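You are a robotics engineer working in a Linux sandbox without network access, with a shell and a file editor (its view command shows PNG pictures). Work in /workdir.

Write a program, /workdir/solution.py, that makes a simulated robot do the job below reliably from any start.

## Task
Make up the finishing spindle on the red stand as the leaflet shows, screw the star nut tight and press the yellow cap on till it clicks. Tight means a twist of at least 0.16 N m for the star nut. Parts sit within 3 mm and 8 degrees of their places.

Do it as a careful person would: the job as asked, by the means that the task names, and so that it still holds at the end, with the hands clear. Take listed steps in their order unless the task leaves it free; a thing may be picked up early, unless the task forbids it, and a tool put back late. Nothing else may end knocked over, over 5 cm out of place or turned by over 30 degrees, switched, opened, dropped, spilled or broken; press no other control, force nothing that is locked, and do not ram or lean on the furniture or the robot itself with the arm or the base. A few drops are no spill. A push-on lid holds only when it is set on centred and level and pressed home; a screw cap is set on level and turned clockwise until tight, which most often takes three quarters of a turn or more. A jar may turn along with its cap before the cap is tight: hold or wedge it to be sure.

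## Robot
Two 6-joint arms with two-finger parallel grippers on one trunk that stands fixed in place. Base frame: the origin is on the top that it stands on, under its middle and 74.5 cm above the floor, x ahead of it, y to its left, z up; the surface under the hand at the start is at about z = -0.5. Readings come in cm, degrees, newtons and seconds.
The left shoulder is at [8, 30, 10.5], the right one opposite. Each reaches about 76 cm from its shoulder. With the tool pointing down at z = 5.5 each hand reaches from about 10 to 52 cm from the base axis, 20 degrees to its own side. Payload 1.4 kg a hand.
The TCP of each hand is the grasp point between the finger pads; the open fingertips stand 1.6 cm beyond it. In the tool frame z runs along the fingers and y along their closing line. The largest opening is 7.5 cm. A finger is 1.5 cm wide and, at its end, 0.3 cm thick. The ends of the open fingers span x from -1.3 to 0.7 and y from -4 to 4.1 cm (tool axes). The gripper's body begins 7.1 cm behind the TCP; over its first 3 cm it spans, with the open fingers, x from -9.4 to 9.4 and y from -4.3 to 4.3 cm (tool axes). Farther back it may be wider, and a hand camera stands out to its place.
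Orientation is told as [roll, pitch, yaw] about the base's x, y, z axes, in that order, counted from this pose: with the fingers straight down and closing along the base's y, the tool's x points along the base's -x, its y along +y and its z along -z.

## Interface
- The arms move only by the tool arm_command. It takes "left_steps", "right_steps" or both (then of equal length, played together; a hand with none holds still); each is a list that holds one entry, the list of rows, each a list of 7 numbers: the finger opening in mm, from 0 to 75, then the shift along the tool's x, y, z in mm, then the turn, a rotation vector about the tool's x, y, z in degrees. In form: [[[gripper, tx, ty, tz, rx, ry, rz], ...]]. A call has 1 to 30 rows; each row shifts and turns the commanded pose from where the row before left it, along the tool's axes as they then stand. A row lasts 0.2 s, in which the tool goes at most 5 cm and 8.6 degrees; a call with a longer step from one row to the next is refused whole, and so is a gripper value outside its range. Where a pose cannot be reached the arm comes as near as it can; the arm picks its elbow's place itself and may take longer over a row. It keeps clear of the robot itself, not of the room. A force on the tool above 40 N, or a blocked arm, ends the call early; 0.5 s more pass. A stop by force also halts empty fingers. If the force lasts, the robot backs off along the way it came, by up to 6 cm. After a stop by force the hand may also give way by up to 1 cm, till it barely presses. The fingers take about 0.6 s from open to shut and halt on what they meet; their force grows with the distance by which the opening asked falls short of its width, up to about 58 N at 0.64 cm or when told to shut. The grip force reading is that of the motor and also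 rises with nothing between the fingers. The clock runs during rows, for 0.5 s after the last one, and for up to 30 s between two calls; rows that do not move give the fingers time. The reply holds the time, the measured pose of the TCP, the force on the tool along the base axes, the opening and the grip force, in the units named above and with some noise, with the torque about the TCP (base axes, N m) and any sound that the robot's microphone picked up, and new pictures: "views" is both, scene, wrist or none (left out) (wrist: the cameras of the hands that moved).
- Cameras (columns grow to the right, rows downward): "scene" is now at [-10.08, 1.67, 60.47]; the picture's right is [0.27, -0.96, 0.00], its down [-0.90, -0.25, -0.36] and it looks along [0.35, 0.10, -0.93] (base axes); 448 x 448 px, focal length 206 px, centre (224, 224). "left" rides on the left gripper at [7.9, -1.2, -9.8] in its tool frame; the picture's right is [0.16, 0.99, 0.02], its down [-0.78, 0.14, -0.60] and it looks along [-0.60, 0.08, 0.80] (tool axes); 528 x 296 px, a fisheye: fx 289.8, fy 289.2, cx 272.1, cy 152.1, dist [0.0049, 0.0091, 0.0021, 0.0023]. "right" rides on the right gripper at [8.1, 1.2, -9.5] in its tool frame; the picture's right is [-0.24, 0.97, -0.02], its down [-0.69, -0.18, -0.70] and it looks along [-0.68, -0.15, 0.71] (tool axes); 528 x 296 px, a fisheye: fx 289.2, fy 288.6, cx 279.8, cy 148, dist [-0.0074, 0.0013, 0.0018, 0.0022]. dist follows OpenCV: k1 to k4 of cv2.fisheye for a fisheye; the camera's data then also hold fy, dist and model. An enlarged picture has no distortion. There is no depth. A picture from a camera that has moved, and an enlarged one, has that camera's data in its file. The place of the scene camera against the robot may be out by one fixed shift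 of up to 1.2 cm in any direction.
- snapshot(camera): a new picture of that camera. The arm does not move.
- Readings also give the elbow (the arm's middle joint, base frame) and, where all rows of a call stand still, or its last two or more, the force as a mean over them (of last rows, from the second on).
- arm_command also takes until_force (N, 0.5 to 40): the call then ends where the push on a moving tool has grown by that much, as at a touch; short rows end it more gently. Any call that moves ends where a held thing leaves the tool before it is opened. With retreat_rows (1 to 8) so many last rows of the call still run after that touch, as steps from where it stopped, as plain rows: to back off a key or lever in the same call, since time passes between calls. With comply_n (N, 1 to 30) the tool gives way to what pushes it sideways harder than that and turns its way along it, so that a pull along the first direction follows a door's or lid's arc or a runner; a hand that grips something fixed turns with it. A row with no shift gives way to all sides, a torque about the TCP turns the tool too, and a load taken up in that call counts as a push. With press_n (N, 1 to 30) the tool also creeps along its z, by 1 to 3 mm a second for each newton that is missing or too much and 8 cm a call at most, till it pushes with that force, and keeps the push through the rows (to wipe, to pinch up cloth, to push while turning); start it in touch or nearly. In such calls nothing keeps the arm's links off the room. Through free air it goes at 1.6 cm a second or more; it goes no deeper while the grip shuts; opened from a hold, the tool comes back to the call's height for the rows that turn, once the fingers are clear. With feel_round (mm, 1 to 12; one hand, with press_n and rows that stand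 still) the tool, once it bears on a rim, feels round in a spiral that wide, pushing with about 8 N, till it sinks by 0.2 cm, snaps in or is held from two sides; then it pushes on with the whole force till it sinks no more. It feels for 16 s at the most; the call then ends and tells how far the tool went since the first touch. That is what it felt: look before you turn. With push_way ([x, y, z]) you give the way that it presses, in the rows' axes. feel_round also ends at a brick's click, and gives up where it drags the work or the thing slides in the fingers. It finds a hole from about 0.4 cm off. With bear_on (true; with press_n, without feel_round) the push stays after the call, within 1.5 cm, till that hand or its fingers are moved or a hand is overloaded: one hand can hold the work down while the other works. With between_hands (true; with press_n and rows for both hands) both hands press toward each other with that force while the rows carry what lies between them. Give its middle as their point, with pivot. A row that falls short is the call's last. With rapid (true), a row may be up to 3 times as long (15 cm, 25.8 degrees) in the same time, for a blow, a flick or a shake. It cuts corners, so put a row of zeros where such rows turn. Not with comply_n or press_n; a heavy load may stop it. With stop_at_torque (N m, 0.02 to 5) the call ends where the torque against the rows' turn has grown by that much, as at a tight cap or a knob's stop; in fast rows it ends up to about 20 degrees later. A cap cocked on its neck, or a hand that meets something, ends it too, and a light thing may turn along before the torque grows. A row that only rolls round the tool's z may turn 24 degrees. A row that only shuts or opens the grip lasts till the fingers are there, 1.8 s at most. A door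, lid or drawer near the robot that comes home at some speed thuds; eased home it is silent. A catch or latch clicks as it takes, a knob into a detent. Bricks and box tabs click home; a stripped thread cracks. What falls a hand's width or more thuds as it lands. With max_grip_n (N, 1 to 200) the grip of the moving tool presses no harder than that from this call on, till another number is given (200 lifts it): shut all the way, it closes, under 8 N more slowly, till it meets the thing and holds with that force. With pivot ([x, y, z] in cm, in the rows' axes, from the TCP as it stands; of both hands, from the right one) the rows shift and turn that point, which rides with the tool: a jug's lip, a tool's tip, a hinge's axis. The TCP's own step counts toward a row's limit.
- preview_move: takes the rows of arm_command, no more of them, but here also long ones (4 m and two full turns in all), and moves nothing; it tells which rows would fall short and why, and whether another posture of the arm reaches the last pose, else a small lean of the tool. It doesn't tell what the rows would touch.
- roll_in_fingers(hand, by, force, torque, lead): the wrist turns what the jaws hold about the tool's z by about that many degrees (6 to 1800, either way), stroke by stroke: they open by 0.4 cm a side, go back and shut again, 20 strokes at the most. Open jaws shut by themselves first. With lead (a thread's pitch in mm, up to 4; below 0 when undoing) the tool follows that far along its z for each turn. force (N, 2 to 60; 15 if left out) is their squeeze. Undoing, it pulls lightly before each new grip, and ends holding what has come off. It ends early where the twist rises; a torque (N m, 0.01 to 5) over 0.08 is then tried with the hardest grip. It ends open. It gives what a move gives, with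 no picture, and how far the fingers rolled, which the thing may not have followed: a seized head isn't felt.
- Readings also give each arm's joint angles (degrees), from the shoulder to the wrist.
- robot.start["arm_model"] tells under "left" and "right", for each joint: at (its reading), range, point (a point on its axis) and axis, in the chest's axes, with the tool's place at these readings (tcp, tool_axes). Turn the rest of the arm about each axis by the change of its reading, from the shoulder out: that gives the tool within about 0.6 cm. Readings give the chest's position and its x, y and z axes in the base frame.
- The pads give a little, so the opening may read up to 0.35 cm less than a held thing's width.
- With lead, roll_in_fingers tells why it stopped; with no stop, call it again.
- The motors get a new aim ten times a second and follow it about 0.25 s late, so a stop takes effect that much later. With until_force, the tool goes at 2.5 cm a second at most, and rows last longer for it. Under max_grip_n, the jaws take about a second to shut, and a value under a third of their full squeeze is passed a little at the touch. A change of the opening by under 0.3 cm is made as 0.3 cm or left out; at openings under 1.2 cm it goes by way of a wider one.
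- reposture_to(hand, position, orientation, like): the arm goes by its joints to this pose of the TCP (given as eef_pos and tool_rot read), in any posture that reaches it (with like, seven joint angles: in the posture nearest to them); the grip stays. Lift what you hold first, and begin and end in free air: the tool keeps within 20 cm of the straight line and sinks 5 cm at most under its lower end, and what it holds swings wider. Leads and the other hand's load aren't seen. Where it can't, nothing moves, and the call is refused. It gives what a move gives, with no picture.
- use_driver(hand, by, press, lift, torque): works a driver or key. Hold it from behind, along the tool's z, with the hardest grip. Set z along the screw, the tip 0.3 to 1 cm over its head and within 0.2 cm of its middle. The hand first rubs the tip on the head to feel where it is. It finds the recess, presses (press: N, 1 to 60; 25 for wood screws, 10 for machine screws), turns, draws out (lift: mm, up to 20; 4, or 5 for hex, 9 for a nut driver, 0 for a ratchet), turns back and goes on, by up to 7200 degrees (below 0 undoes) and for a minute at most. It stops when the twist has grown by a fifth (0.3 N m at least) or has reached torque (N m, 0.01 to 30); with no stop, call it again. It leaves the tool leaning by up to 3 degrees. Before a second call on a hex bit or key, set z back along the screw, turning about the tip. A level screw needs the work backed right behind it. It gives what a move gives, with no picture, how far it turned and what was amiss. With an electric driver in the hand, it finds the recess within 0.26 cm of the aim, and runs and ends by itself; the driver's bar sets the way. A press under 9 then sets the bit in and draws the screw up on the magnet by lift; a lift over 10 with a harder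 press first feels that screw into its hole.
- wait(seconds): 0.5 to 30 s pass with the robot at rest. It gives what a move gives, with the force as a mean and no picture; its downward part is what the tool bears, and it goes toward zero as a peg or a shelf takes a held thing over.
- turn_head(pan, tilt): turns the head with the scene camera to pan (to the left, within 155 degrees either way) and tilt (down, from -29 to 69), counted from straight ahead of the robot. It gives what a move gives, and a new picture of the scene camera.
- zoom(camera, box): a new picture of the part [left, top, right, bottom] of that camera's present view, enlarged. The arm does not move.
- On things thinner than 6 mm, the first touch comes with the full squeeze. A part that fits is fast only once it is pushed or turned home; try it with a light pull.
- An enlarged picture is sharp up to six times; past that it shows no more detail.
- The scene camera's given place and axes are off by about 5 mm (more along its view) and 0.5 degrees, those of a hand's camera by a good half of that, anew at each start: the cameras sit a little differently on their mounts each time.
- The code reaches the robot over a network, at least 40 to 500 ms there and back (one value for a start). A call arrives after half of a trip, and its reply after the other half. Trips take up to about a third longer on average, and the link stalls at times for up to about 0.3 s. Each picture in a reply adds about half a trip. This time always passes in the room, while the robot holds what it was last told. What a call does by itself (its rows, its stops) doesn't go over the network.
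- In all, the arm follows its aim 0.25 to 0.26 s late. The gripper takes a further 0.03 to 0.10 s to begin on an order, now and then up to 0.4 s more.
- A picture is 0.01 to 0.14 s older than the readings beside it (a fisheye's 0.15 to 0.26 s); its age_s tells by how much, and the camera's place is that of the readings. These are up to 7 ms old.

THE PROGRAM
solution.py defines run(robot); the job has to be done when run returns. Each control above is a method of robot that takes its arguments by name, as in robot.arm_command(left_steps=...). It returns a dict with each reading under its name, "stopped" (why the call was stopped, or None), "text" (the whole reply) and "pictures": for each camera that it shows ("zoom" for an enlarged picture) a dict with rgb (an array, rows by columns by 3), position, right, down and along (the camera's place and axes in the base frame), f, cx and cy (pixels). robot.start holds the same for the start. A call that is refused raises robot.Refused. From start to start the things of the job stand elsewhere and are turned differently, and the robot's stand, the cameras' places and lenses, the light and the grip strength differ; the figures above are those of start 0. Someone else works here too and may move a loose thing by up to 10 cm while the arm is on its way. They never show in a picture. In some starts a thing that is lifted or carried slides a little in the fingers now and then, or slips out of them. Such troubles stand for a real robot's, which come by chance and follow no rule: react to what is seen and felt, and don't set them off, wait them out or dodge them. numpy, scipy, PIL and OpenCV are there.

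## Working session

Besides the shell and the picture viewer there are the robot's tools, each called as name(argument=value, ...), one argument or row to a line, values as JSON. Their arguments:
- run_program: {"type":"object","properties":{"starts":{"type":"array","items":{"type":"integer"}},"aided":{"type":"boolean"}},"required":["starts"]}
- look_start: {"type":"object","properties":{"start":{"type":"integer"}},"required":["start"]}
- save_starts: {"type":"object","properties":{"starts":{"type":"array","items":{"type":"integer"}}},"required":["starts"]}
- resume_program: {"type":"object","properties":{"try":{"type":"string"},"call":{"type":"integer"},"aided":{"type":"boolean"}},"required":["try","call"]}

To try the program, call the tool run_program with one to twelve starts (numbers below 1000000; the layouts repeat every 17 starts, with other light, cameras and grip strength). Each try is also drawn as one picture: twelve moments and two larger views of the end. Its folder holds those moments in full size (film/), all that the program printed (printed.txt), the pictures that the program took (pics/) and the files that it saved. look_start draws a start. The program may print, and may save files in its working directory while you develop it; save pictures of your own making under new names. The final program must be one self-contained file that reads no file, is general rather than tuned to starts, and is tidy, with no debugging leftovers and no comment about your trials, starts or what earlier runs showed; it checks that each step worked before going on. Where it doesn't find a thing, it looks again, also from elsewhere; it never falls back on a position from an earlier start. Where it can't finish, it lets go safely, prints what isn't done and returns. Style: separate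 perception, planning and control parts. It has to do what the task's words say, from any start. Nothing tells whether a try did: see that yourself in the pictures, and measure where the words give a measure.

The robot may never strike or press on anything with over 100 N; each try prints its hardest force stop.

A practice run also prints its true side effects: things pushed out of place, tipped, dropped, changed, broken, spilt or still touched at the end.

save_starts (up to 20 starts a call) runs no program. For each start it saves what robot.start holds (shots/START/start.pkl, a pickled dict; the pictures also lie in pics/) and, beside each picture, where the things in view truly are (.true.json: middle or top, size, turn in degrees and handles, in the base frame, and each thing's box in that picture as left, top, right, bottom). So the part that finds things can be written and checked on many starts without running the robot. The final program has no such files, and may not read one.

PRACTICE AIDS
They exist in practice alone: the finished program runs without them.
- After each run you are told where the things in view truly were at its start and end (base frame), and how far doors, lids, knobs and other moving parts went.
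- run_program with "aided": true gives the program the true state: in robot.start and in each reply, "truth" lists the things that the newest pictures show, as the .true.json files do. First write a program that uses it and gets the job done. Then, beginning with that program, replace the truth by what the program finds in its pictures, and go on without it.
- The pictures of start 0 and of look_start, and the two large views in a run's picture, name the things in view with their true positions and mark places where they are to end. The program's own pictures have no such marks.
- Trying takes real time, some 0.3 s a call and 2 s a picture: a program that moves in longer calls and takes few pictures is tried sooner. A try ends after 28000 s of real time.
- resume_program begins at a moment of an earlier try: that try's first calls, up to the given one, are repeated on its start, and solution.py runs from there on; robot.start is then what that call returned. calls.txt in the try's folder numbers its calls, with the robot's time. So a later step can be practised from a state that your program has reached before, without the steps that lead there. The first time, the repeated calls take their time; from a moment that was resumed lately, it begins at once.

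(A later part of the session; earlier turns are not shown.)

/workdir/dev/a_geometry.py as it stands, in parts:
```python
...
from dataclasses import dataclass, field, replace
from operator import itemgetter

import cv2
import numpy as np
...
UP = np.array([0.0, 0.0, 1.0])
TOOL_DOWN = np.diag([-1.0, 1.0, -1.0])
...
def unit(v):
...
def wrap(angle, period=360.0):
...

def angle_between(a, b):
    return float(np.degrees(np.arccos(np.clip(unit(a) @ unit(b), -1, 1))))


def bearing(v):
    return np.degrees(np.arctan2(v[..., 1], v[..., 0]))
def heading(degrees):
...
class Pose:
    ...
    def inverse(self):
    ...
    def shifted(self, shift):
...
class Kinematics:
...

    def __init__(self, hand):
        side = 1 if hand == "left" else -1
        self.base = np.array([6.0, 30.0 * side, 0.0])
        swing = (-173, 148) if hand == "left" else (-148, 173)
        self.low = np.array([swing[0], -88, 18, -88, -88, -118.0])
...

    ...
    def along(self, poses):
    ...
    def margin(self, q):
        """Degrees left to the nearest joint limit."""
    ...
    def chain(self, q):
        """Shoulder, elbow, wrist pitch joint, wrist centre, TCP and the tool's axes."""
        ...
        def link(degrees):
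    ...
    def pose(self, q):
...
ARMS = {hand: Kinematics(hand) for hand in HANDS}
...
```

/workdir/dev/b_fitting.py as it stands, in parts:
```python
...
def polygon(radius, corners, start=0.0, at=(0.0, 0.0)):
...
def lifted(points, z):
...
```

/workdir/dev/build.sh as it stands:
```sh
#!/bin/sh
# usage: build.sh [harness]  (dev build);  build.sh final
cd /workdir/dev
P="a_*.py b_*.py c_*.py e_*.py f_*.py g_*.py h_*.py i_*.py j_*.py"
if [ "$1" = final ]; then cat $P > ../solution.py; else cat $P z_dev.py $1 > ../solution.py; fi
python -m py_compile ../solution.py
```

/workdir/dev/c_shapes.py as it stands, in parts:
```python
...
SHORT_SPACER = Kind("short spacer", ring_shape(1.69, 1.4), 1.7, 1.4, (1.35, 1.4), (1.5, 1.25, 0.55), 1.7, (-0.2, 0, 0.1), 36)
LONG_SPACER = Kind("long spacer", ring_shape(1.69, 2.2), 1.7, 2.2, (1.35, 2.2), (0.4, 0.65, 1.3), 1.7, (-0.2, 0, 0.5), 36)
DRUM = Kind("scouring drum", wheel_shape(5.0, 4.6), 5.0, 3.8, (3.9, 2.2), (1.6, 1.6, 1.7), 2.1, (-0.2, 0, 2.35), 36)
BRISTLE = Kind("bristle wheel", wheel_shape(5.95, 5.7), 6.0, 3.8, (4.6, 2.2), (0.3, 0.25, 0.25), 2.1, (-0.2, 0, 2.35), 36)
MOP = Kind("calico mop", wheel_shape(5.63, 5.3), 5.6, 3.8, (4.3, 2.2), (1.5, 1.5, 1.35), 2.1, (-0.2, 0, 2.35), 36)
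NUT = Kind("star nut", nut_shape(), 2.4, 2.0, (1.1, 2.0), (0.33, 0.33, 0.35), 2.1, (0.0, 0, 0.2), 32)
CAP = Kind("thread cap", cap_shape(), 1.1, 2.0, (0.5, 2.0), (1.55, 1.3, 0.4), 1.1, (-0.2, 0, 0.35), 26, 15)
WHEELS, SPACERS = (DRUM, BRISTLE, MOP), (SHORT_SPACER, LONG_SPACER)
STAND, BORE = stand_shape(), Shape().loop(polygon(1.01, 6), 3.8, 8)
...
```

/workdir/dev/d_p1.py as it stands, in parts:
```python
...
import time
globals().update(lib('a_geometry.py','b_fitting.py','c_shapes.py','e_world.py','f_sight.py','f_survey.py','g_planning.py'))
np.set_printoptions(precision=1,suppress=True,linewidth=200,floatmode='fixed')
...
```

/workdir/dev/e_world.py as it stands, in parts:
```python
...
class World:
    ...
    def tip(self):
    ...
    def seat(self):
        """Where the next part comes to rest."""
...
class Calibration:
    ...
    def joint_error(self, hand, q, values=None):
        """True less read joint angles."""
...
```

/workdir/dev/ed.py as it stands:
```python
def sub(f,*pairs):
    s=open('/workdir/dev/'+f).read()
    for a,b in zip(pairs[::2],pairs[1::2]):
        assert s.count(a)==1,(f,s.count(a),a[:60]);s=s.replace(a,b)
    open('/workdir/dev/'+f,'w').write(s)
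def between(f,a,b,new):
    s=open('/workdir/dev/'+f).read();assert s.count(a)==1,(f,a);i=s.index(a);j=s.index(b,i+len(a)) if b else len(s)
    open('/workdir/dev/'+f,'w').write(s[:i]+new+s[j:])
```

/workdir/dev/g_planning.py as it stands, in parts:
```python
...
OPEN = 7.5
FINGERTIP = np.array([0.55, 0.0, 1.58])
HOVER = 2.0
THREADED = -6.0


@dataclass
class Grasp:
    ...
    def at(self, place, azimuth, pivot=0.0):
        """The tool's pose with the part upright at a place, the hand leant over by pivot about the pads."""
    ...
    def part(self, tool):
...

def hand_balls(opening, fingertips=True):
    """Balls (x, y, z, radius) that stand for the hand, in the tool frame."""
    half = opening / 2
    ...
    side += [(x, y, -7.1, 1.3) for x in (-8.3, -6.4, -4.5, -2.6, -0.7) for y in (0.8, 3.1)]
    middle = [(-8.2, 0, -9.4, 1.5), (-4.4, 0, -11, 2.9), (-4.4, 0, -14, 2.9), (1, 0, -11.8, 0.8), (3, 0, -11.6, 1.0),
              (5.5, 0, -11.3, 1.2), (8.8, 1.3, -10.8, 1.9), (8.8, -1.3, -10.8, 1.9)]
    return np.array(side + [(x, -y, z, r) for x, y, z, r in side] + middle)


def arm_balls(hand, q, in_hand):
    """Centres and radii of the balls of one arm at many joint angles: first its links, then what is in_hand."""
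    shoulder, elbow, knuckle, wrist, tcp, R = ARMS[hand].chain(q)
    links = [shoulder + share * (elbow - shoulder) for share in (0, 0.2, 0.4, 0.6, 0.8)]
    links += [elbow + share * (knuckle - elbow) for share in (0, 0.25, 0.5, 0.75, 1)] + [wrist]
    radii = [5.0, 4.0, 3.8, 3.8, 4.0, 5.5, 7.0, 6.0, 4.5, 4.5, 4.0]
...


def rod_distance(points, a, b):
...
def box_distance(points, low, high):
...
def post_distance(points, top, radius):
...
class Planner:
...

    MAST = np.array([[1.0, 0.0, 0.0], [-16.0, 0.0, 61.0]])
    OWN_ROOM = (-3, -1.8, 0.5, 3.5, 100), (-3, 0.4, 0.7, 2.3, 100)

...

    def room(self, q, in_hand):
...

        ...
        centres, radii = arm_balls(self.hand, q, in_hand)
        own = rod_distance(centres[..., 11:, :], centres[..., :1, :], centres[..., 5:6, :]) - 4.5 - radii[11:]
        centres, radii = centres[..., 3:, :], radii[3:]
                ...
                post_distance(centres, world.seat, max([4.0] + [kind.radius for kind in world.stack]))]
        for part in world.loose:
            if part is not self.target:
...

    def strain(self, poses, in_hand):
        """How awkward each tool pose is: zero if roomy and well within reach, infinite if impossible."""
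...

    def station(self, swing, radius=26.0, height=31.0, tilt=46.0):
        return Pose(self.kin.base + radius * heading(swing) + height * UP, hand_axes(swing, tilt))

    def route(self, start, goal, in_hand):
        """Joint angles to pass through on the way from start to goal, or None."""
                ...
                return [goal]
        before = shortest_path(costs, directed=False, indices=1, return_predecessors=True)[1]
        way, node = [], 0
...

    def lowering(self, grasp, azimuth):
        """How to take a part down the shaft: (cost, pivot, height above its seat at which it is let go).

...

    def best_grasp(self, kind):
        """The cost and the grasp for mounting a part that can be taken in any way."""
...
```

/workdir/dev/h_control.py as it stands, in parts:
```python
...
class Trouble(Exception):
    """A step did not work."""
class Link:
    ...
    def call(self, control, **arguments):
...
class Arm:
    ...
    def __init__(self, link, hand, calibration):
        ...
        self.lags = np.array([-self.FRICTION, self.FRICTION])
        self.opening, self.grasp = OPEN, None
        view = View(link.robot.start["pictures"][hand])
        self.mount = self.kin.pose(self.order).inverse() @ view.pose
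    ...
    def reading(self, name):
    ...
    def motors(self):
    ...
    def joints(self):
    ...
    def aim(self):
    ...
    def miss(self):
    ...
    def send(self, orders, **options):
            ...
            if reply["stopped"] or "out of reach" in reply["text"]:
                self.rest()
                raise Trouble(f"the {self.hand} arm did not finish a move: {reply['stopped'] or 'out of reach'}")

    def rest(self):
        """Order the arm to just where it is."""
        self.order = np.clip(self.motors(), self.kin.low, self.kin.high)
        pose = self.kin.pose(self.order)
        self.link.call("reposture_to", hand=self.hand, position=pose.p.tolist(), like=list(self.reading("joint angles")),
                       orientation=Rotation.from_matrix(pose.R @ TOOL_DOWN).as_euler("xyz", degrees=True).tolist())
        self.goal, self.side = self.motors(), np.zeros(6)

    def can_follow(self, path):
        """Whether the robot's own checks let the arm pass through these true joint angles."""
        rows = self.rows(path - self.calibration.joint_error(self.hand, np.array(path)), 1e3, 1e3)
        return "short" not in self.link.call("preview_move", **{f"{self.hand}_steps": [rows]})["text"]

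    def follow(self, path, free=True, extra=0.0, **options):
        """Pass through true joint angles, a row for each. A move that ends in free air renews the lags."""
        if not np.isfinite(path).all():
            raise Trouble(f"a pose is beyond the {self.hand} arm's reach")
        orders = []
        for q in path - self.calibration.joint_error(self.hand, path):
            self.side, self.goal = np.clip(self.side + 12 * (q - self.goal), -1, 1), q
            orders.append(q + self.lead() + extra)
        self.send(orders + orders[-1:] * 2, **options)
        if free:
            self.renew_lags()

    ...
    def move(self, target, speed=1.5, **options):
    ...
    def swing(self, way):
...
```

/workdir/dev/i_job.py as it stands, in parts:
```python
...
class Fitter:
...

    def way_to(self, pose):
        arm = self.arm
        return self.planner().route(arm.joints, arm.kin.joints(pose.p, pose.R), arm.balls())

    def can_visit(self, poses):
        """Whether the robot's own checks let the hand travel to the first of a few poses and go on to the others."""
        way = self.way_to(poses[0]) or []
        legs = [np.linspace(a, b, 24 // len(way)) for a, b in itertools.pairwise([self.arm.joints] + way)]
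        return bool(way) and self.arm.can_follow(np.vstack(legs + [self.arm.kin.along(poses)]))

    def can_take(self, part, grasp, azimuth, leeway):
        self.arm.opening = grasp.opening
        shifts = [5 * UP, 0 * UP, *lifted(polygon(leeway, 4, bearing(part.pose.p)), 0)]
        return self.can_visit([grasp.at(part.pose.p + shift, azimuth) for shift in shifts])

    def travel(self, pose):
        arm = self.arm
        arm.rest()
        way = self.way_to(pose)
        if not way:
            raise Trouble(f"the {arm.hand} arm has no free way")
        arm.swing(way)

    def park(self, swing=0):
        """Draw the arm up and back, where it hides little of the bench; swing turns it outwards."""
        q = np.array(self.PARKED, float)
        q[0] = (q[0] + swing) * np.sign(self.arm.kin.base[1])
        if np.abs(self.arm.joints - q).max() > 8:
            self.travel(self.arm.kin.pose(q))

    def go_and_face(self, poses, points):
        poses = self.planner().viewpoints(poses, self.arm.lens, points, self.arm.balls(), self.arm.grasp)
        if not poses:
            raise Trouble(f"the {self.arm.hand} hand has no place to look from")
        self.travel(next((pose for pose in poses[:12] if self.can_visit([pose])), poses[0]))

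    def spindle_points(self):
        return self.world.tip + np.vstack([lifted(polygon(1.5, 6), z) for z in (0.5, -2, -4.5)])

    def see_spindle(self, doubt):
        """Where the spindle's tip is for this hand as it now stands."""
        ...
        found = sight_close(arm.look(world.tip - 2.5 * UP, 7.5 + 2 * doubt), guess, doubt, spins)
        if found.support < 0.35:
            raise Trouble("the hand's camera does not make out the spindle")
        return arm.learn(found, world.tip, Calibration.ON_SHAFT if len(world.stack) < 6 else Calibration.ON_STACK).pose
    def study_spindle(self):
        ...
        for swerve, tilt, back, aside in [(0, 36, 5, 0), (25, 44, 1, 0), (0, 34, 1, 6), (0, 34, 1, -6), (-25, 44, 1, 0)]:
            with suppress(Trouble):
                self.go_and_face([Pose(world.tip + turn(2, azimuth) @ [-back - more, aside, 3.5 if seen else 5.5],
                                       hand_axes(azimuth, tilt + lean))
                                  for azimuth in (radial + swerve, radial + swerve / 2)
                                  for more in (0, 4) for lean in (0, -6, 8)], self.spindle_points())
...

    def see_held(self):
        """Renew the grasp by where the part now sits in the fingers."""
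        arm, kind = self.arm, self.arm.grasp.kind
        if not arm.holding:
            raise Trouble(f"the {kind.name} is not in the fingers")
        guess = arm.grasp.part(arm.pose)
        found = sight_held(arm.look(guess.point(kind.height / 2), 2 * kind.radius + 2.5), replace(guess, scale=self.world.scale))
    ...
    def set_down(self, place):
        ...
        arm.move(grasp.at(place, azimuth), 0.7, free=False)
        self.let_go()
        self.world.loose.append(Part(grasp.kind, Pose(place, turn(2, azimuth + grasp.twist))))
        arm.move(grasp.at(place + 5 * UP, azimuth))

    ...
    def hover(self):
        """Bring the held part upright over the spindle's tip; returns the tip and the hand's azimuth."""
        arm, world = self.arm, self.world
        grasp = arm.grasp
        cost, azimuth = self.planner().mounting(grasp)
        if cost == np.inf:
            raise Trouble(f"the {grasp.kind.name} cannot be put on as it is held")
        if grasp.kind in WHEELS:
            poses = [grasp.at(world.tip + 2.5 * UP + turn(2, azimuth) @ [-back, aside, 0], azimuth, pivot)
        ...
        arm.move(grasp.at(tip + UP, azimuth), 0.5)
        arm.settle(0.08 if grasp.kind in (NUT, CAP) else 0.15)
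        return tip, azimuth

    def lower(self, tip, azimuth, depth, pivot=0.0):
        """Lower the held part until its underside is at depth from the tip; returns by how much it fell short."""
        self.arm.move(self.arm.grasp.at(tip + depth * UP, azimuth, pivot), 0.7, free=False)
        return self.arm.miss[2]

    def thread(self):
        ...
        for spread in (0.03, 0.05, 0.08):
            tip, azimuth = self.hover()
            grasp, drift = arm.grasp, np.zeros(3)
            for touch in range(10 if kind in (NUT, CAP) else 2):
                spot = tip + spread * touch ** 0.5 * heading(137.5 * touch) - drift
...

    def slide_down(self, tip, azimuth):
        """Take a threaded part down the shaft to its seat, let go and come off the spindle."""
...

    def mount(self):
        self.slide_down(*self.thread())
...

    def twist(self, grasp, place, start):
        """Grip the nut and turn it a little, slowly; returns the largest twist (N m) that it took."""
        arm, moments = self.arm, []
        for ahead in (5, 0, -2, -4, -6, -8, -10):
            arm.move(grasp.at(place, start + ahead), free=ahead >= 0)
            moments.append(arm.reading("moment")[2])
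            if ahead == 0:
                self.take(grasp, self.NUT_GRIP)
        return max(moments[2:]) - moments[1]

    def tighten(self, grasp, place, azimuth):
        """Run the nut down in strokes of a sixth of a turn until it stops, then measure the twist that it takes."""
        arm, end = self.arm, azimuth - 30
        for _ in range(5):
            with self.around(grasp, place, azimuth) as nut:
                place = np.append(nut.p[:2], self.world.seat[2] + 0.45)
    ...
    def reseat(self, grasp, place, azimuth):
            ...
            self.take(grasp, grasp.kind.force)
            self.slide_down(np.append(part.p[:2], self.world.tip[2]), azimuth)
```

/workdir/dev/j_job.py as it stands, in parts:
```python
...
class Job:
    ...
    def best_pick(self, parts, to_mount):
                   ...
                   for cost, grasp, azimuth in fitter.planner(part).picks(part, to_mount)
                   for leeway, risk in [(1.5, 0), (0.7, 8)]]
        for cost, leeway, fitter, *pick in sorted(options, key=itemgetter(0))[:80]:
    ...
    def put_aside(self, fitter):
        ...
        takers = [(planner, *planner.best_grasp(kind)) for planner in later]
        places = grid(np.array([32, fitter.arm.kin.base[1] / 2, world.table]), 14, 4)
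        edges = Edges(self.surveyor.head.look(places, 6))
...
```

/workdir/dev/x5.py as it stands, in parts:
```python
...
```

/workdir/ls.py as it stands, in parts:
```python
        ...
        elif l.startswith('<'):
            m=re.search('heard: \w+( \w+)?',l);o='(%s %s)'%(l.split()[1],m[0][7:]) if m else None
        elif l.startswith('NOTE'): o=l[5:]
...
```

```bash
cd /workdir && sed -i "s/re.search('heard/re.search(r'heard/" ls.py; ./sl runs/035_start110 '141 arm_command' 12 4; echo; ./sl runs/033_start16 'on_spindle short' 16 0 | head -13; echo; ./sl runs/035_start115 'on_spindle bris' 16 0 | head -13
```

```text
 sight 36 #132 off [ 0.1 -0.09 -0.09] lean [ 2.64 -1.5 ] yaw -5.0 (0.0) sup 0.66
 r move #133 t198 [ 25.08 -10.22 28.43] miss [-0.01 -0.34 -0.24] g 4.18
 sight 37 #134 off [-0.01 -0. 0. ] lean [0.13 0.41] yaw 54.3 (-0.6) sup 0.64
 held tilt 41.9 twist 0.0 tip [-0.23 0.01 2.32] roll 1.1
 r move #135 t200 [25.1 -9.99 27.59] miss [ 0. -0.11 -0.07] g 4.18
 r settle #135 t200 [25.1 -9.99 27.59] miss [ 0. -0.11 -0.07] g 4.18
 r move #136 t202 [25.01 -9.88 25.05] miss [-0.09 -0.01 0.2 ] g 4.18
 sight 38 #137 off [-0. 0. 0.] lean [-0.14 -0.04] yaw 54.7 (-0.5) sup 0.64
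 held tilt 41.8 twist 0.0 tip [-0.23 0.01 2.32] roll 1.0
 r move #138 t205 [24.94 -9.72 20.98] miss [-0.16 0.15 0.32] g 4.18
 r move #139 t208 [24.77 -9.94 20.62] miss [-0.2 0.12 0.31] g 4.16
 r move #140 t210 [24.79 -9.83 19.23] miss [-0.18 0.24 2.06] g 4.16
 < 141 arm_command heard: thud
 r grip #141 t212 [24.76 -9.83 19.42] miss [-0.21 0.23 2.25] g 5.96
 r move #142 t213 [24.75 -9.81 20.58] miss [-0.21 0.25 0.28] g 5.96
 r move #143 t216 [25.22 -9.97 28.66] miss [0.2 0.01 0.17] g 5.96
 r swing #145 t221 [ 31.7 -34.63 35.9 ] miss [-0.29 -0.04 0.61] g 5.96

 sight 44 #144 off [-0.05 -0.05 0.14] lean [ 0.85 -0.36] yaw 0.4 (-0.1) sup 0.69
 sight 45 #145 off [ 0.02 -0.03 -0.01] lean [-0.59 -0.08] yaw -67.7 (0.0) sup 0.79
 held tilt 45.3 twist 0.0 tip [-0.3 0. 0.1] roll 0.0
 l move #146 t245 [ 26.46 -18.77 24.08] miss [-0.07 0.32 0.25] g 2.99
 l settle #148 t248 [ 26.51 -19.19 23.79] miss [-0.02 -0.1 -0.03] g 2.99
 l move #149 t250 [ 26.49 -19.05 20.62] miss [-0.05 0.04 -0.4 ] g 2.99
 sight 46 #150 off [0. 0. 0.] lean [ 0.11 -0.03] yaw -67.3 (0.0) sup 0.67
 held tilt 45.3 twist 0.0 tip [-0.29 0. 0.1 ] roll -0.0
 l move #151 t253 [ 26.52 -19.21 16.67] miss [-0.02 -0.12 -0.16] g 2.99
 l move #152 t256 [ 26.49 -19.14 16.27] miss [ 0.04 -0.24 -0.22] g 2.92
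 l move #153 t258 [ 26.38 -19.27 14.9 ] miss [-0.07 -0.37 2.33] g 2.92
 l grip #154 t260 [ 26.43 -19.18 13.27] miss [-0.02 -0.28 0.7 ] g 4.9
 l move #155 t262 [ 26.43 -18.69 17.25] miss [-0.02 0.21 0.76] g 4.9

 l move #242 t391 [ 21.42 -15.71 26.59] miss [ 0.17 -0.14 -1.83] g 4.18
 sight 58 #243 off [-0. -0. -0.] lean [ 1.07 -2.67] yaw -59.7 (-0.2) sup 0.37
 held tilt 46.4 twist 0.0 tip [-0.14 -0.01 2.23] roll -0.6
 l move #244 t394 [ 21.44 -15.91 26.45] miss [ 0.19 -0.34 -0.97] g 4.18
 l settle #246 t396 [ 21.26 -15.48 27.49] miss [0.01 0.09 0.08] g 4.18
 l move #247 t398 [ 21.07 -15.48 24.4 ] miss [-0.18 0.09 -0.21] g 4.18
 sight 59 #248 off [-0. 0.01 0. ] lean [ 0.42 -0.84] yaw -60.3 (-0.1) sup 0.38
 held tilt 46.4 twist 0.0 tip [-0.14 -0.01 2.23] roll -0.6
 l move #249 t402 [ 21.05 -15.6 20.43] miss [-0.2 -0.03 0.02] g 4.18
 l move #250 t405 [ 20.99 -15.54 20.26] miss [-0.16 -0.13 0.19] g 4.16
 l move #251 t407 [ 21.1 -15.61 19.1 ] miss [-0.05 -0.2 2.66] g 4.16
 l grip #252 t409 [ 21.03 -15.61 19.16] miss [-0.12 -0.2 2.71] g 5.85
 l move #253 t411 [ 21.19 -15.52 21.57] miss [ 0.03 -0.12 1.51] g 5.85
```

```bash
cd /workdir && for d in runs/0[23]*; do [ -f $d/log.txt ] && grep -B2 -A2 "^ *< .*held thing left" $d/log.txt | grep -v "PRINT\|sight\|^--\|held tilt" | sed 's/ lag .*//; s/; the commanded.*//; s/hardest.*far: [0-9]*//;s/arm_command//; s/miss \[[^]]*\]//; s/(.* hand): the held thing left the tool//; s/  */ /g' | tr '\n' '|' | sed "s,^,$d ,; s/$/\n/" ; done | cut -c1-420 | head -30; grep -h "#" runs/035_start105/log.txt | sed 's/ lag .*//' | grep -B5 -A1 "#19[0-9] " | head -0; sed -n 1,3p runs/035_start105/calls.txt | cut -c1-300
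```

```text
runs/023_start5  r move #177 t316 [ 39.5 -47.49 3.69] g 5.7| r grip #178 t318 [ 39.5 -47.48 3.62] g 3.96| < 179 stopped in row 5 | r swing #182 t327 [ 31.64 -34.45 35.27] g 0.0|
runs/025_start14  l move #285 t575 [ 25.75 -10.97 20.59] g 5.67| l grip #286 t578 [ 25.59 -11.05 20.45] g 3.83| < 287 stopped in row 10 |Traceback (most recent call last):| File "solution.py", line 1822, in run|
runs/031_start16  < 202 heard: thud stopped in row 13 | l swing #205 t344 [31.84 34.48 36.22] g 0.0|
runs/035_start105  cal [25.99 12.14 -0.07 -6.58] 0.945 [-0.52 0.2 -0.49 3.08 -0.98 -2.42 0.85 0.19 -0.28]| < 244 heard: thud stopped in row 5 | r grip #246 t380 [20.04 13.31 27.99] g 5.73|
runs/035_start114  < 125 preview_move every row is in reach| < 127 stopped in row 9 | r grip #129 t220 [36.91 -9.78 16.35] g 5.74| r move #290 t510 [ 42.2 -41.57 3.73] g 5.71| r grip #291 t511 [ 42.25 -41.62 3.69] g 3.93| < 292 stopped in row 6 | r grip #294 t517 [ 41.8 -41.4 5.86] g 5.64| < 315 preview_move every row is in reach| < 317 heard: thud stopped in row 14 | r grip #319 t556 [ 44.19 -27.62 15.78] g 5.71|
1 1.3 s turn_head
2 1.5 s zoom
3 3.1 s zoom
```

```bash
cd /workdir/dev && cat d_p7.py && cp g_planning.py /tmp/g_old.py && (python d_p7.py > /tmp/p7_old.txt 2>&1; cut -c1-200 /tmp/p7_old.txt)
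```

```text
from d_p1 import *
from multiprocessing import Pool
def one(d):
    w=world(d);out=[];H=HANDS[:1 if d.endswith('start0') else 2]
    for k in K:
        o,o2=([(c,g,az,p,h) for p in w.loose if p.kind is k for h in H for pl in [Planner(w,h,None,p)] for c,g,az in pl.picks(p,m)[:1]] for m in (True,False))
        a,b=(min(x,key=lambda x:x[0]) if x else None for x in (o,o2));ideal=min((Planner(replace(w,loose=[]),h).best_grasp(k)[0],h) for h in H)
        f=lambda a:'%s%.0f/t%.0f'%(a[4][0].upper(),a[0],a[1].tilt) if a else 'NONE'
        if not a or a[0]>9: out.append(k.name[:2]+':'+f(a)+'[mv'+f(b)+' ideal %.0f%.1s]'%ideal)
        if b: w.loose.remove((a or b)[3])
        w.stack.append(k)
    return ' '.join([d.split('start')[1],*out])
print(*Pool(2).map(one,sets()[:16]),sep='\n')
0 sh:L10/t30[mvL3/t6 ideal 3l] st:NONE[mvNONE ideal 0l]
1 ca:L15/t38[mvL4/t6 ideal 0r]
2 fl:R13/t38[mvL0/t18 ideal 8l] sc:R13/t46[mvR0/t10 ideal 11r] sh:R13/t38[mvR0/t14 ideal 5l] br:R10/t46[mvR0/t18 ideal 9r] fl:R11/t42[mvL1/t34 ideal 1r]
3
4 fl:R12/t38[mvR0/t18 ideal 6l] sc:R11/t46[mvR0/t18 ideal 5l] sh:R11/t42[mvR0/t14 ideal 4l] br:L9/t50[mvL0/t18 ideal 5l] lo:L9/t46[mvR3/t2 ideal 3r]
5
6
7 fl:L10/t38[mvL0/t22 ideal 5r]
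8 sh:L12/t38[mvL8/t26 ideal 3l] st:L9/t42[mvL10/t42 ideal 0r]
9
11
12
13 fl:L9/t42[mvR0/t18 ideal 5l] sc:L25/t42[mvR0/t18 ideal 4l]
14
15
16 sh:NONE[mvR3/t6 ideal 4l]
```

```bash
cd /workdir/dev && cat > /tmp/e1.py <<'E'
import sys;sys.path.insert(0,'/workdir/dev')
from ed import *
sub('a_geometry.py','from operator import itemgetter\n','from operator import itemgetter\nfrom typing import NamedTuple\n',
'''def angle_between(a, b):
    return float(np.degrees(np.arccos(np.clip(unit(a) @ unit(b), -1, 1))))


''','',
'''        side = 1 if hand == "left" else -1
        self.base = np.array([6.0, 30.0 * side, 0.0])
''','''        self.side = 1 if hand == "left" else -1
        self.base = np.array([6.0, 30.0 * self.side, 0.0])
''')
sub('c_shapes.py','WHEELS, SPACERS = (DRUM, BRISTLE, MOP), (SHORT_SPACER, LONG_SPACER)','WHEELS = (DRUM, BRISTLE, MOP)')
sub('g_planning.py','''def hand_balls(opening, fingertips=True):
    """Balls (x, y, z, radius) that stand for the hand, in the tool frame."""''','''class Mounting(NamedTuple):
    """How a part goes down the shaft: the hand's azimuth, its pivot about the pads, and the gap at which it lets go."""

    cost: float
    azimuth: float
    pivot: float
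    gap: float


def hand_balls(opening, fingertips=True):
    """Balls (x, y, z, radius) that stand for the hand without its camera, in the tool frame."""''',
'''(1, 0, -11.8, 0.8), (3, 0, -11.6, 1.0),
              (5.5, 0, -11.3, 1.2), (8.8, 1.3, -10.8, 1.9), (8.8, -1.3, -10.8, 1.9)]''','''
              (1, 0, -11.8, 0.8), (3, 0, -11.6, 1.0), (5.5, 0, -11.3, 1.2)]''',
'''    shoulder, elbow, knuckle, wrist, tcp, R = ARMS[hand].chain(q)
''','''    shoulder, elbow, knuckle, wrist, tcp, R = ARMS[hand].chain(q)
    in_hand = np.vstack([in_hand, CAMERA_BALL * [1, -ARMS[hand].side, 1, 1]])
''','HOVER = 2.0\n','CAMERA_BALL = np.array([8.8, 1.3, -10.8, 1.9])\nHOVER = 2.0\n')
sub('g_planning.py','2.9), \n','2.9),\n')
between('g_planning.py','    MAST = np','    def __init__','''    MAST = np.array([[3.4, 0.0, 0.0], [-19.0, 0.0, 61.0]])
    OWN_ROOM = (-3, -0.5, 1.3, 4, 100), (-2, 0.4, 0.7, 2.5, 100)

''')
between('g_planning.py','        own = rod_distance(centres[..., 11:','        for part in world.loose','''        hand = centres[..., 11:, :]
        body = [rod_distance(hand, centres[..., :1, :], centres[..., 5:6, :]) - 3.9]
        body += [box_distance(hand - kin.base, [-2.3, -9.8, -5], [2.3, 9.8, 5.6]) for kin in ARMS.values()]
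        body += [post_distance(hand, kin.base + 12 * UP, 4) for kin in ARMS.values()]
        own = (np.min(body, 0) - np.maximum(radii[11:], 1.9)).min(-1)
        centres, radii = centres[..., 3:, :], radii[3:]
        mast = np.minimum(rod_distance(centres, *self.MAST) - 1.7, post_distance(centres, 5.2 * UP, 4.5))
        own = np.interp(np.minimum(own, (mast - np.maximum(radii, 1.9)).min(-1)), *self.OWN_ROOM)
        gaps = [centres[..., 2] - world.table,
                post_distance(centres, world.tip, 0.5), post_distance(centres, world.tip - 3.5 * UP, 1.0),
                box_distance(world.stand.inverse()(centres), [-7.5, -7.5, 0], [7.5, 7.5, 1.9]),
                post_distance(centres, world.seat, max([4.0] + [kind.radius for kind in world.stack]))]
''')
between('g_planning.py','    def route(','        before = shortest_path','''    def route(self, start, goal, in_hand, berth=1.5):
        """Joint angles to pass through from start to goal, giving all things a berth where there is room; or None."""
        if not np.isfinite(goal).all():
            return None
        vias = []
        for q in (start, goal):
            end = self.kin.pose(q)
            vias += [end.shifted(shift) for shift in (5 * UP, 12 * UP, -6 * end.axis, 5 * heading(q[0]) + 2 * UP)]
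            vias += [self.station(q[0], *where) for where in self.STATIONS]
        nodes = self.kin.along(vias)
        nodes = np.vstack([start, goal, nodes[(self.kin.margin(nodes) > 5) & (self.room(nodes, in_hand) > 0.5)]])
        limits = np.minimum(self.room(nodes, in_hand) - 0.3, 0.5)
        limits[1] = max(limits[1], -0.3)
        costs = np.zeros((len(nodes),) * 2)
        for i, j in itertools.combinations(range(len(nodes)), 2):
            length = np.linalg.norm((nodes[j] - nodes[i]) * [1, 1, 1, 0.5, 0.5, 0.3]) + 5
            room = self.room(np.linspace(nodes[i], nodes[j], int(length / 2) + 1), in_hand)
            if room.min() > min(limits[i], limits[j]):
                costs[i, j] = length + (4 * np.maximum(berth + 1.5 - room, 0) ** 2 + 100 * np.maximum(berth - room, 0)).sum()
            if (i, j) == (0, 1) and room.min() > berth + 1 and costs[i, j] < length + 60:
                return [goal]
''')
sub('g_planning.py','def station(self, swing, radius=26.0, height=31.0, tilt=46.0):','def station(self, swing, radius, height, tilt):',
'''(-2, 0.4, 0.7, 2.5, 100)
''','''(-2, 0.4, 0.7, 2.5, 100)
    STATIONS = [(16, 30, 42), (26, 31, 46), (38, 32, 52), (26, 14, 20), (38, 14, 25)]
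''')
between('g_planning.py','    def lowering(','    def best_grasp','''    def shaft_poses(self, grasp, mounting):
        """The tool's poses over the tip, with the part threaded, leant over there, and where it lets go."""
        _, azimuth, pivot, gap = mounting
        end = self.world.seat + gap * UP
        threaded = np.maximum(self.world.tip + THREADED * UP, end)
        return [grasp.at(self.world.tip + HOVER * UP, azimuth), grasp.at(threaded, azimuth),
                grasp.at(threaded, azimuth, pivot), grasp.at(end, azimuth, pivot)]

    def lowerings(self, grasp, azimuth):
        """Ways to take a part down the shaft from one side.

        The hand's plate stops at the spindle's tip, so for a low seat the hand first leans over about its pads.
        """
        world, balls = self.world, hand_balls(grasp.opening, fingertips=False)
        threaded = max(world.tip[2] + THREADED - world.seat[2], 0.5)
        entry = self.strain(self.shaft_poses(grasp, Mounting(0, azimuth, 0, threaded))[:2], balls).max()
        if entry == np.inf or grasp.kind in (NUT, CAP):
            return [Mounting(entry, azimuth, 0.0, threaded * (grasp.kind is not CAP))]
        gaps, options = np.append(np.arange(0.5, min(threaded, 8.1), 0.75), threaded), []
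        for pivot in [0.0] + [tilt - grasp.tilt for tilt in (50, 56, 62, 66) if grasp.tilt < tilt and threaded > 3]:
            strains = self.strain([grasp.at(world.seat + gap * UP, azimuth, pivot) for gap in gaps], balls)
            costs = entry + np.maximum.accumulate(strains[::-1])[::-1] / 2 + pivot / 15
            costs += np.where(gaps < 8.1, 0.5 * gaps ** 2, np.inf)
            options.append(Mounting(costs.min(), azimuth, pivot, gaps[costs.argmin()]))
        return options

    def mountings(self, grasp):
        """Ways to put a held part on the spindle, best first."""
        azimuths = self.azimuths(self.world.tip, 15)[3:-3]
        if grasp.kind in WHEELS:
            middle = azimuths.mean()
            azimuths = middle + wrap(self.world.stand.yaw - grasp.twist - middle, 60) + np.array([-60, 0, 60])
        return sorted(mounting for azimuth in azimuths for mounting in self.lowerings(grasp, azimuth))

    def grasp_cost(self, grasp):
        return ((grasp.tilt - grasp.kind.tilt) / 8) ** 2 + self.mountings(grasp)[0].cost

''')
E
python /tmp/e1.py && time python d_p7.py | cut -c1-260
```

```text
0 sc:L12/t34[mvL1/t10 ideal 4l] sh:L24/t30[mvL4/t-2 ideal 3l] st:NONE[mvNONE ideal 0l]
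1 ca:L15/t38[mvL2/t2 ideal 0r]
2 fl:R13/t38[mvL0/t18 ideal 8l] sc:R16/t46[mvR0/t14 ideal 13r] sh:R11/t38[mvR0/t18 ideal 5l] fl:R11/t42[mvL1/t34 ideal 1r]
3
4 fl:L12/t46[mvR0/t18 ideal 6l] sc:R11/t46[mvR0/t18 ideal 5l] sh:R10/t38[mvR0/t18 ideal 4l] lo:L9/t46[mvR2/t6 ideal 3r]
5
6
7 fl:L10/t38[mvL0/t22 ideal 5r]
8 sh:L20/t42[mvR12/t-14 ideal 3l] st:L9/t42[mvL10/t42 ideal 0r]
9
11 sh:L12/t38[mvR4/t-2 ideal 3l]
12
13 fl:L15/t42[mvR0/t18 ideal 5l] sc:L25/t42[mvR0/t18 ideal 4l] ca:R9/t46[mvR1/t14 ideal 2l]
14
15 lo:R15/t46[mvL5/t-6 ideal 2l]
16 sh:R36/t22[mvR3/t6 ideal 4l]
real	0m59.638s
user	1m54.812s
sys	0m0.198s
```

```bash
cd /workdir/dev && cat > /tmp/e2.py <<'E'
import sys;sys.path.insert(0,'/workdir/dev')
from ed import *
sub('h_control.py','''        self.opening, self.grasp = OPEN, None
''','''        self.opening, self.grasp, self.bumps = OPEN, None, 0
''','''                self.rest()
                raise''','''                self.bumps += "blocked" in (reply["stopped"] or "")
                self.rest()
                raise''')
between('h_control.py','    def rest(self):','    def follow(','''    def rest(self):
        """Order the arm to just where it is; returns whether the robot took that, as it won't close to its body."""
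        self.goal, self.side = self.motors(), np.zeros(6)
        self.order = np.clip(self.goal, self.kin.low, self.kin.high)
        pose = self.kin.pose(self.order)
        try:
            self.link.call("reposture_to", hand=self.hand, position=pose.p.tolist(), like=list(self.reading("joint angles")),
                           orientation=Rotation.from_matrix(pose.R @ TOOL_DOWN).as_euler("xyz", degrees=True).tolist())
        except Trouble:
            return False
        self.goal = self.motors()
        return True

    def can_follow(self, path):
        """Whether the robot's own checks let the arm pass through these true joint angles."""
        if not np.isfinite(path).all():
            return False
        rows = self.rows(path - self.calibration.joint_error(self.hand, path), 1e3, 1e3)
        try:
            return "short" not in self.link.call("preview_move", **{f"{self.hand}_steps": [rows]})["text"]
        except Trouble:
            return False

''')
between('i_job.py','    def way_to(','    def go_and_face','''    def way_to(self, pose):
        arm = self.arm
        return self.planner().route(arm.joints, arm.kin.joints(pose.p, pose.R), arm.balls(), 1.5 + min(arm.bumps, 3))

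    def can_visit(self, poses, leeway=0.0):
        """Whether the robot's own checks let the hand travel to the first of a few poses, and all round the others."""
        way = self.way_to(poses[0])
        if not way:
            return False
        legs = [np.linspace(a, b, 16 // len(way) + 1)[1:] for a, b in itertools.pairwise([self.arm.joints] + way)]
        shifts = lifted(polygon(leeway, 4, bearing(poses[-1].p - self.arm.kin.base)), 0)
        rounds = [pose.shifted(shift) for i, shift in enumerate(shifts) for pose in poses[1:][::(-1) ** i]]
        return self.arm.can_follow(np.vstack(legs + [self.arm.kin.along(poses[:1] + rounds)]))

    def can_take(self, part, grasp, azimuth, leeway):
        self.arm.opening = grasp.opening
        return self.can_visit([grasp.at(part.pose.p + height * UP, azimuth) for height in (5, 3, 0)], leeway)

    def plan_mounting(self):
        planner, grasp = self.planner(), self.arm.grasp
        options = sorted((mounting.cost + risk, leeway, mounting) for mounting in planner.mountings(grasp)
                         for leeway, risk in LEEWAYS if mounting.cost < np.inf)
        for _, leeway, mounting in options[:30]:
            if self.can_visit(planner.shaft_poses(grasp, mounting), leeway):
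                return mounting
        raise Trouble(f"the {grasp.kind.name} cannot be put on as it is held")

    def travel(self, pose):
        for _ in range(2):
            in_step = self.arm.rest()
            way = self.way_to(pose)
            if not way:
                raise Trouble(f"the {self.arm.hand} arm has no free way")
            self.arm.swing(way)
            if in_step:
                return

    def park(self, swing=0):
        """Draw the arm up and back, where it hides little of the bench; swing turns it outwards."""
        q = np.array(self.PARKED, float)
        q[0] = (q[0] + swing) * self.arm.kin.side
        for _ in range(4):
            if np.abs(self.arm.joints - q).max() < 8:
                return
            with suppress(Trouble):
                self.travel(self.arm.kin.pose(q))
        raise Trouble(f"the {self.arm.hand} arm cannot be drawn back")

''')
sub('g_planning.py','THREADED = -6.0\n','THREADED = -6.0\nLEEWAYS = [(1.5, 0), (0.7, 8)]\n')
sub('i_job.py','''        if found.support < 0.35:
            raise Trouble(f"the {kind.name} does not sit''','''        if found.support < 0.25:
            raise Trouble(f"the {kind.name} does not sit''',
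'''        self.let_go()
        arm.move(arm.aim.shifted(5 * UP))
''','''        with suppress(Trouble):
            self.let_go()
            arm.move(arm.aim.shifted(5 * UP))
''',
'''returns the tip and the hand's azimuth."""
        arm, world = self.arm, self.world
        grasp = arm.grasp
        cost, azimuth = self.planner().mounting(grasp)
        if cost == np.inf:
            raise Trouble(f"the {grasp.kind.name} cannot be put on as it is held")
''','''returns the tip and how to go on."""
        arm, world, mounting = self.arm, self.world, self.plan_mounting()
        grasp, azimuth = arm.grasp, mounting.azimuth
''','''else 0.15)
        return tip, azimuth
''','''else 0.15)
        return tip, mounting._replace(azimuth=azimuth)
''','''returns the tip and the hand's azimuth.

''','''returns the tip and how to go on.

''','''            tip, azimuth = self.hover()
            grasp, drift = arm.grasp, np.zeros(3)
''','''            tip, mounting = self.hover()
            grasp, azimuth, drift = arm.grasp, mounting.azimuth, np.zeros(3)
''','''                        return tip, azimuth
''','''                        return tip, mounting
''','''            if ahead == 0:
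                self.take''','''            if ahead == 0:
                self.take''')
between('i_job.py','    def slide_down(','    def mount(','''    def slide_down(self, tip, mounting):
        """Take a threaded part down the shaft to its seat, let go and come off the spindle."""
        arm, world, (_, azimuth, pivot, gap) = self.arm, self.world, mounting
        grasp, end = arm.grasp, world.seat[2] + gap - world.tip[2]
        entered = max(THREADED, end)
        try:
            for swerve in (0, 3, -3, 6, -6, 10, -10, 16, -16, 30, -30):
                if self.lower(tip, azimuth + swerve, entered) < 1.5:
                    azimuth += swerve
                    break
            for depth in np.linspace(entered, end, int((entered - end) / 4) + 2) if end < entered else ():
                with suppress(Trouble):
                    if not arm.holding or self.lower(tip, azimuth, depth, pivot) > 4.5:
                        break
        finally:
            self.let_go()
            for depth, lean in [(entered, pivot), (HOVER, pivot / 2)]:
                arm.move(grasp.at(tip + depth * UP, azimuth, lean))

''')
between('i_job.py','    def twist(','    def tighten(','''    def twist(self, grasp, place, start):
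        """Grip the nut and turn it a little, slowly; returns the largest twist (N m) that it took."""
        arm = self.arm
        arm.move(grasp.at(place + 0.5 * UP, start + 5))
        arm.move(grasp.at(place, start + 5))
        arm.settle(0.2)
        arm.move(grasp.at(place, start))
        idle, moments = arm.reading("moment")[2], []
        self.take(grasp, self.NUT_GRIP)
        for angle in range(2, 11, 2):
            arm.move(grasp.at(place, start - angle), free=False)
            moments.append(arm.reading("moment")[2])
        return max(moments) - idle

''')
sub('i_job.py','self.slide_down(np.append(part.p[:2], self.world.tip[2]), azimuth)','self.slide_down(np.append(part.p[:2], self.world.tip[2]), min(self.planner().lowerings(grasp, azimuth)))')
E
python /tmp/e2.py && ./build.sh x5.py; grep -n "did not close" ../runs/035_*/log.txt | head -5; ../sl ../runs/035_start114 'did not close' 12 0
```

```text
../runs/035_start115/log.txt:484:PRINT Setback: the fingers did not close on the star nut.
```

```bash
cd /workdir/dev && cat > /tmp/e3.py <<'E'
import sys;sys.path.insert(0,'/workdir/dev')
from ed import *
sub('i_job.py','''        self.arm.move(self.arm.grasp.at(tip + depth * UP, azimuth, pivot), 0.7, free=False)
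        return self.arm.miss[2]
''','''        target = self.arm.grasp.at(tip + depth * UP, azimuth, pivot)
        with suppress(Trouble):
            self.arm.move(target, 0.7, free=False)
        self.check_hold()
        return self.arm.pose.p[2] - target.p[2]
''','''                with suppress(Trouble):
                    if not arm.holding or self.lower(tip, azimuth, depth, pivot) > 4.5:
                        break
''','''                if self.lower(tip, azimuth, depth, pivot) > 4.5:
                    break
''','''        if not arm.holding:
            raise Trouble(f"the {kind.name} is not in the fingers")
''','''        self.check_hold()
''','''    def see_held(self):''','''    def check_hold(self):
        if not self.arm.holding:
            raise Trouble(f"the {self.arm.grasp.kind.name} is not in the fingers")

    def see_held(self):''')
sub('j_job.py','for leeway, risk in [(1.5, 0), (0.7, 8)]]','for leeway, risk in LEEWAYS]','np.array([32, fitter.arm.kin.base[1] / 2, world.table]), 14, 4)','np.array([36, fitter.arm.kin.base[1] / 2, world.table]), 14, 4)')
E
python /tmp/e3.py && ./build.sh x5.py; ../sl ../runs/035_start115 'did not close' 12 0
```

```text
 sight 95 on spindle [-0.18 0.05 1.61] lean [-0.34 -0.07] sup 0.68
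 on_spindle star nut 1.61
 l grip #414 t673 [31.56 34.43 35.69] miss [-0.38 -0.16 0.51] g 5.87
 l swing #416 t680 [ 21.73 -15.29 26.46] miss [0.26 0.36 0.16] g 5.87
 sight 96 #417 off [-0.19 0.04 -0.3 ] lean [0.21 0.71] yaw 41.7 (11.7) sup 0.62
 l move #418 t683 [ 21.52 -15.74 20.14] miss [ 0.22 -0.15 -1.19] g 5.87M [0.13, 0.03, 0.17]
 l move #419 t685 [ 21.27 -15.87 20.23] miss [-0.08 -0.29 -1.09] g 5.87M [-0.09, 0.0, 0.11]
 l grip #420 t686 [ 21.38 -15.83 20.2 ] miss [ 0.03 -0.25 -1.12] g 4.97M [-0.12, -0.1, 0.09]
 l grip #421 t688 [ 21.32 -15.81 20.26] miss [-0.03 -0.23 -1.06] g 5.87M [-0.11, -0.06, 0.09]
 l grip #423 t690 [ 21.37 -15.78 20.22] miss [ 0.01 0. -0. ] g 5.87M [-0.02, 0.02, 0.05]
 l move #424 t691 [ 21.25 -15.74 21.99] miss [-0.11 0.03 0.77] g 5.87M [-0.12, -0.04, 0.03]
 l move #425 t693 [ 21.22 -15.52 26.72] miss [-0.24 0.13 0.43] g 5.87M [-0.18, -0.02, -0.15]
PRINT Setback: the fingers did not close on the star nut.
```

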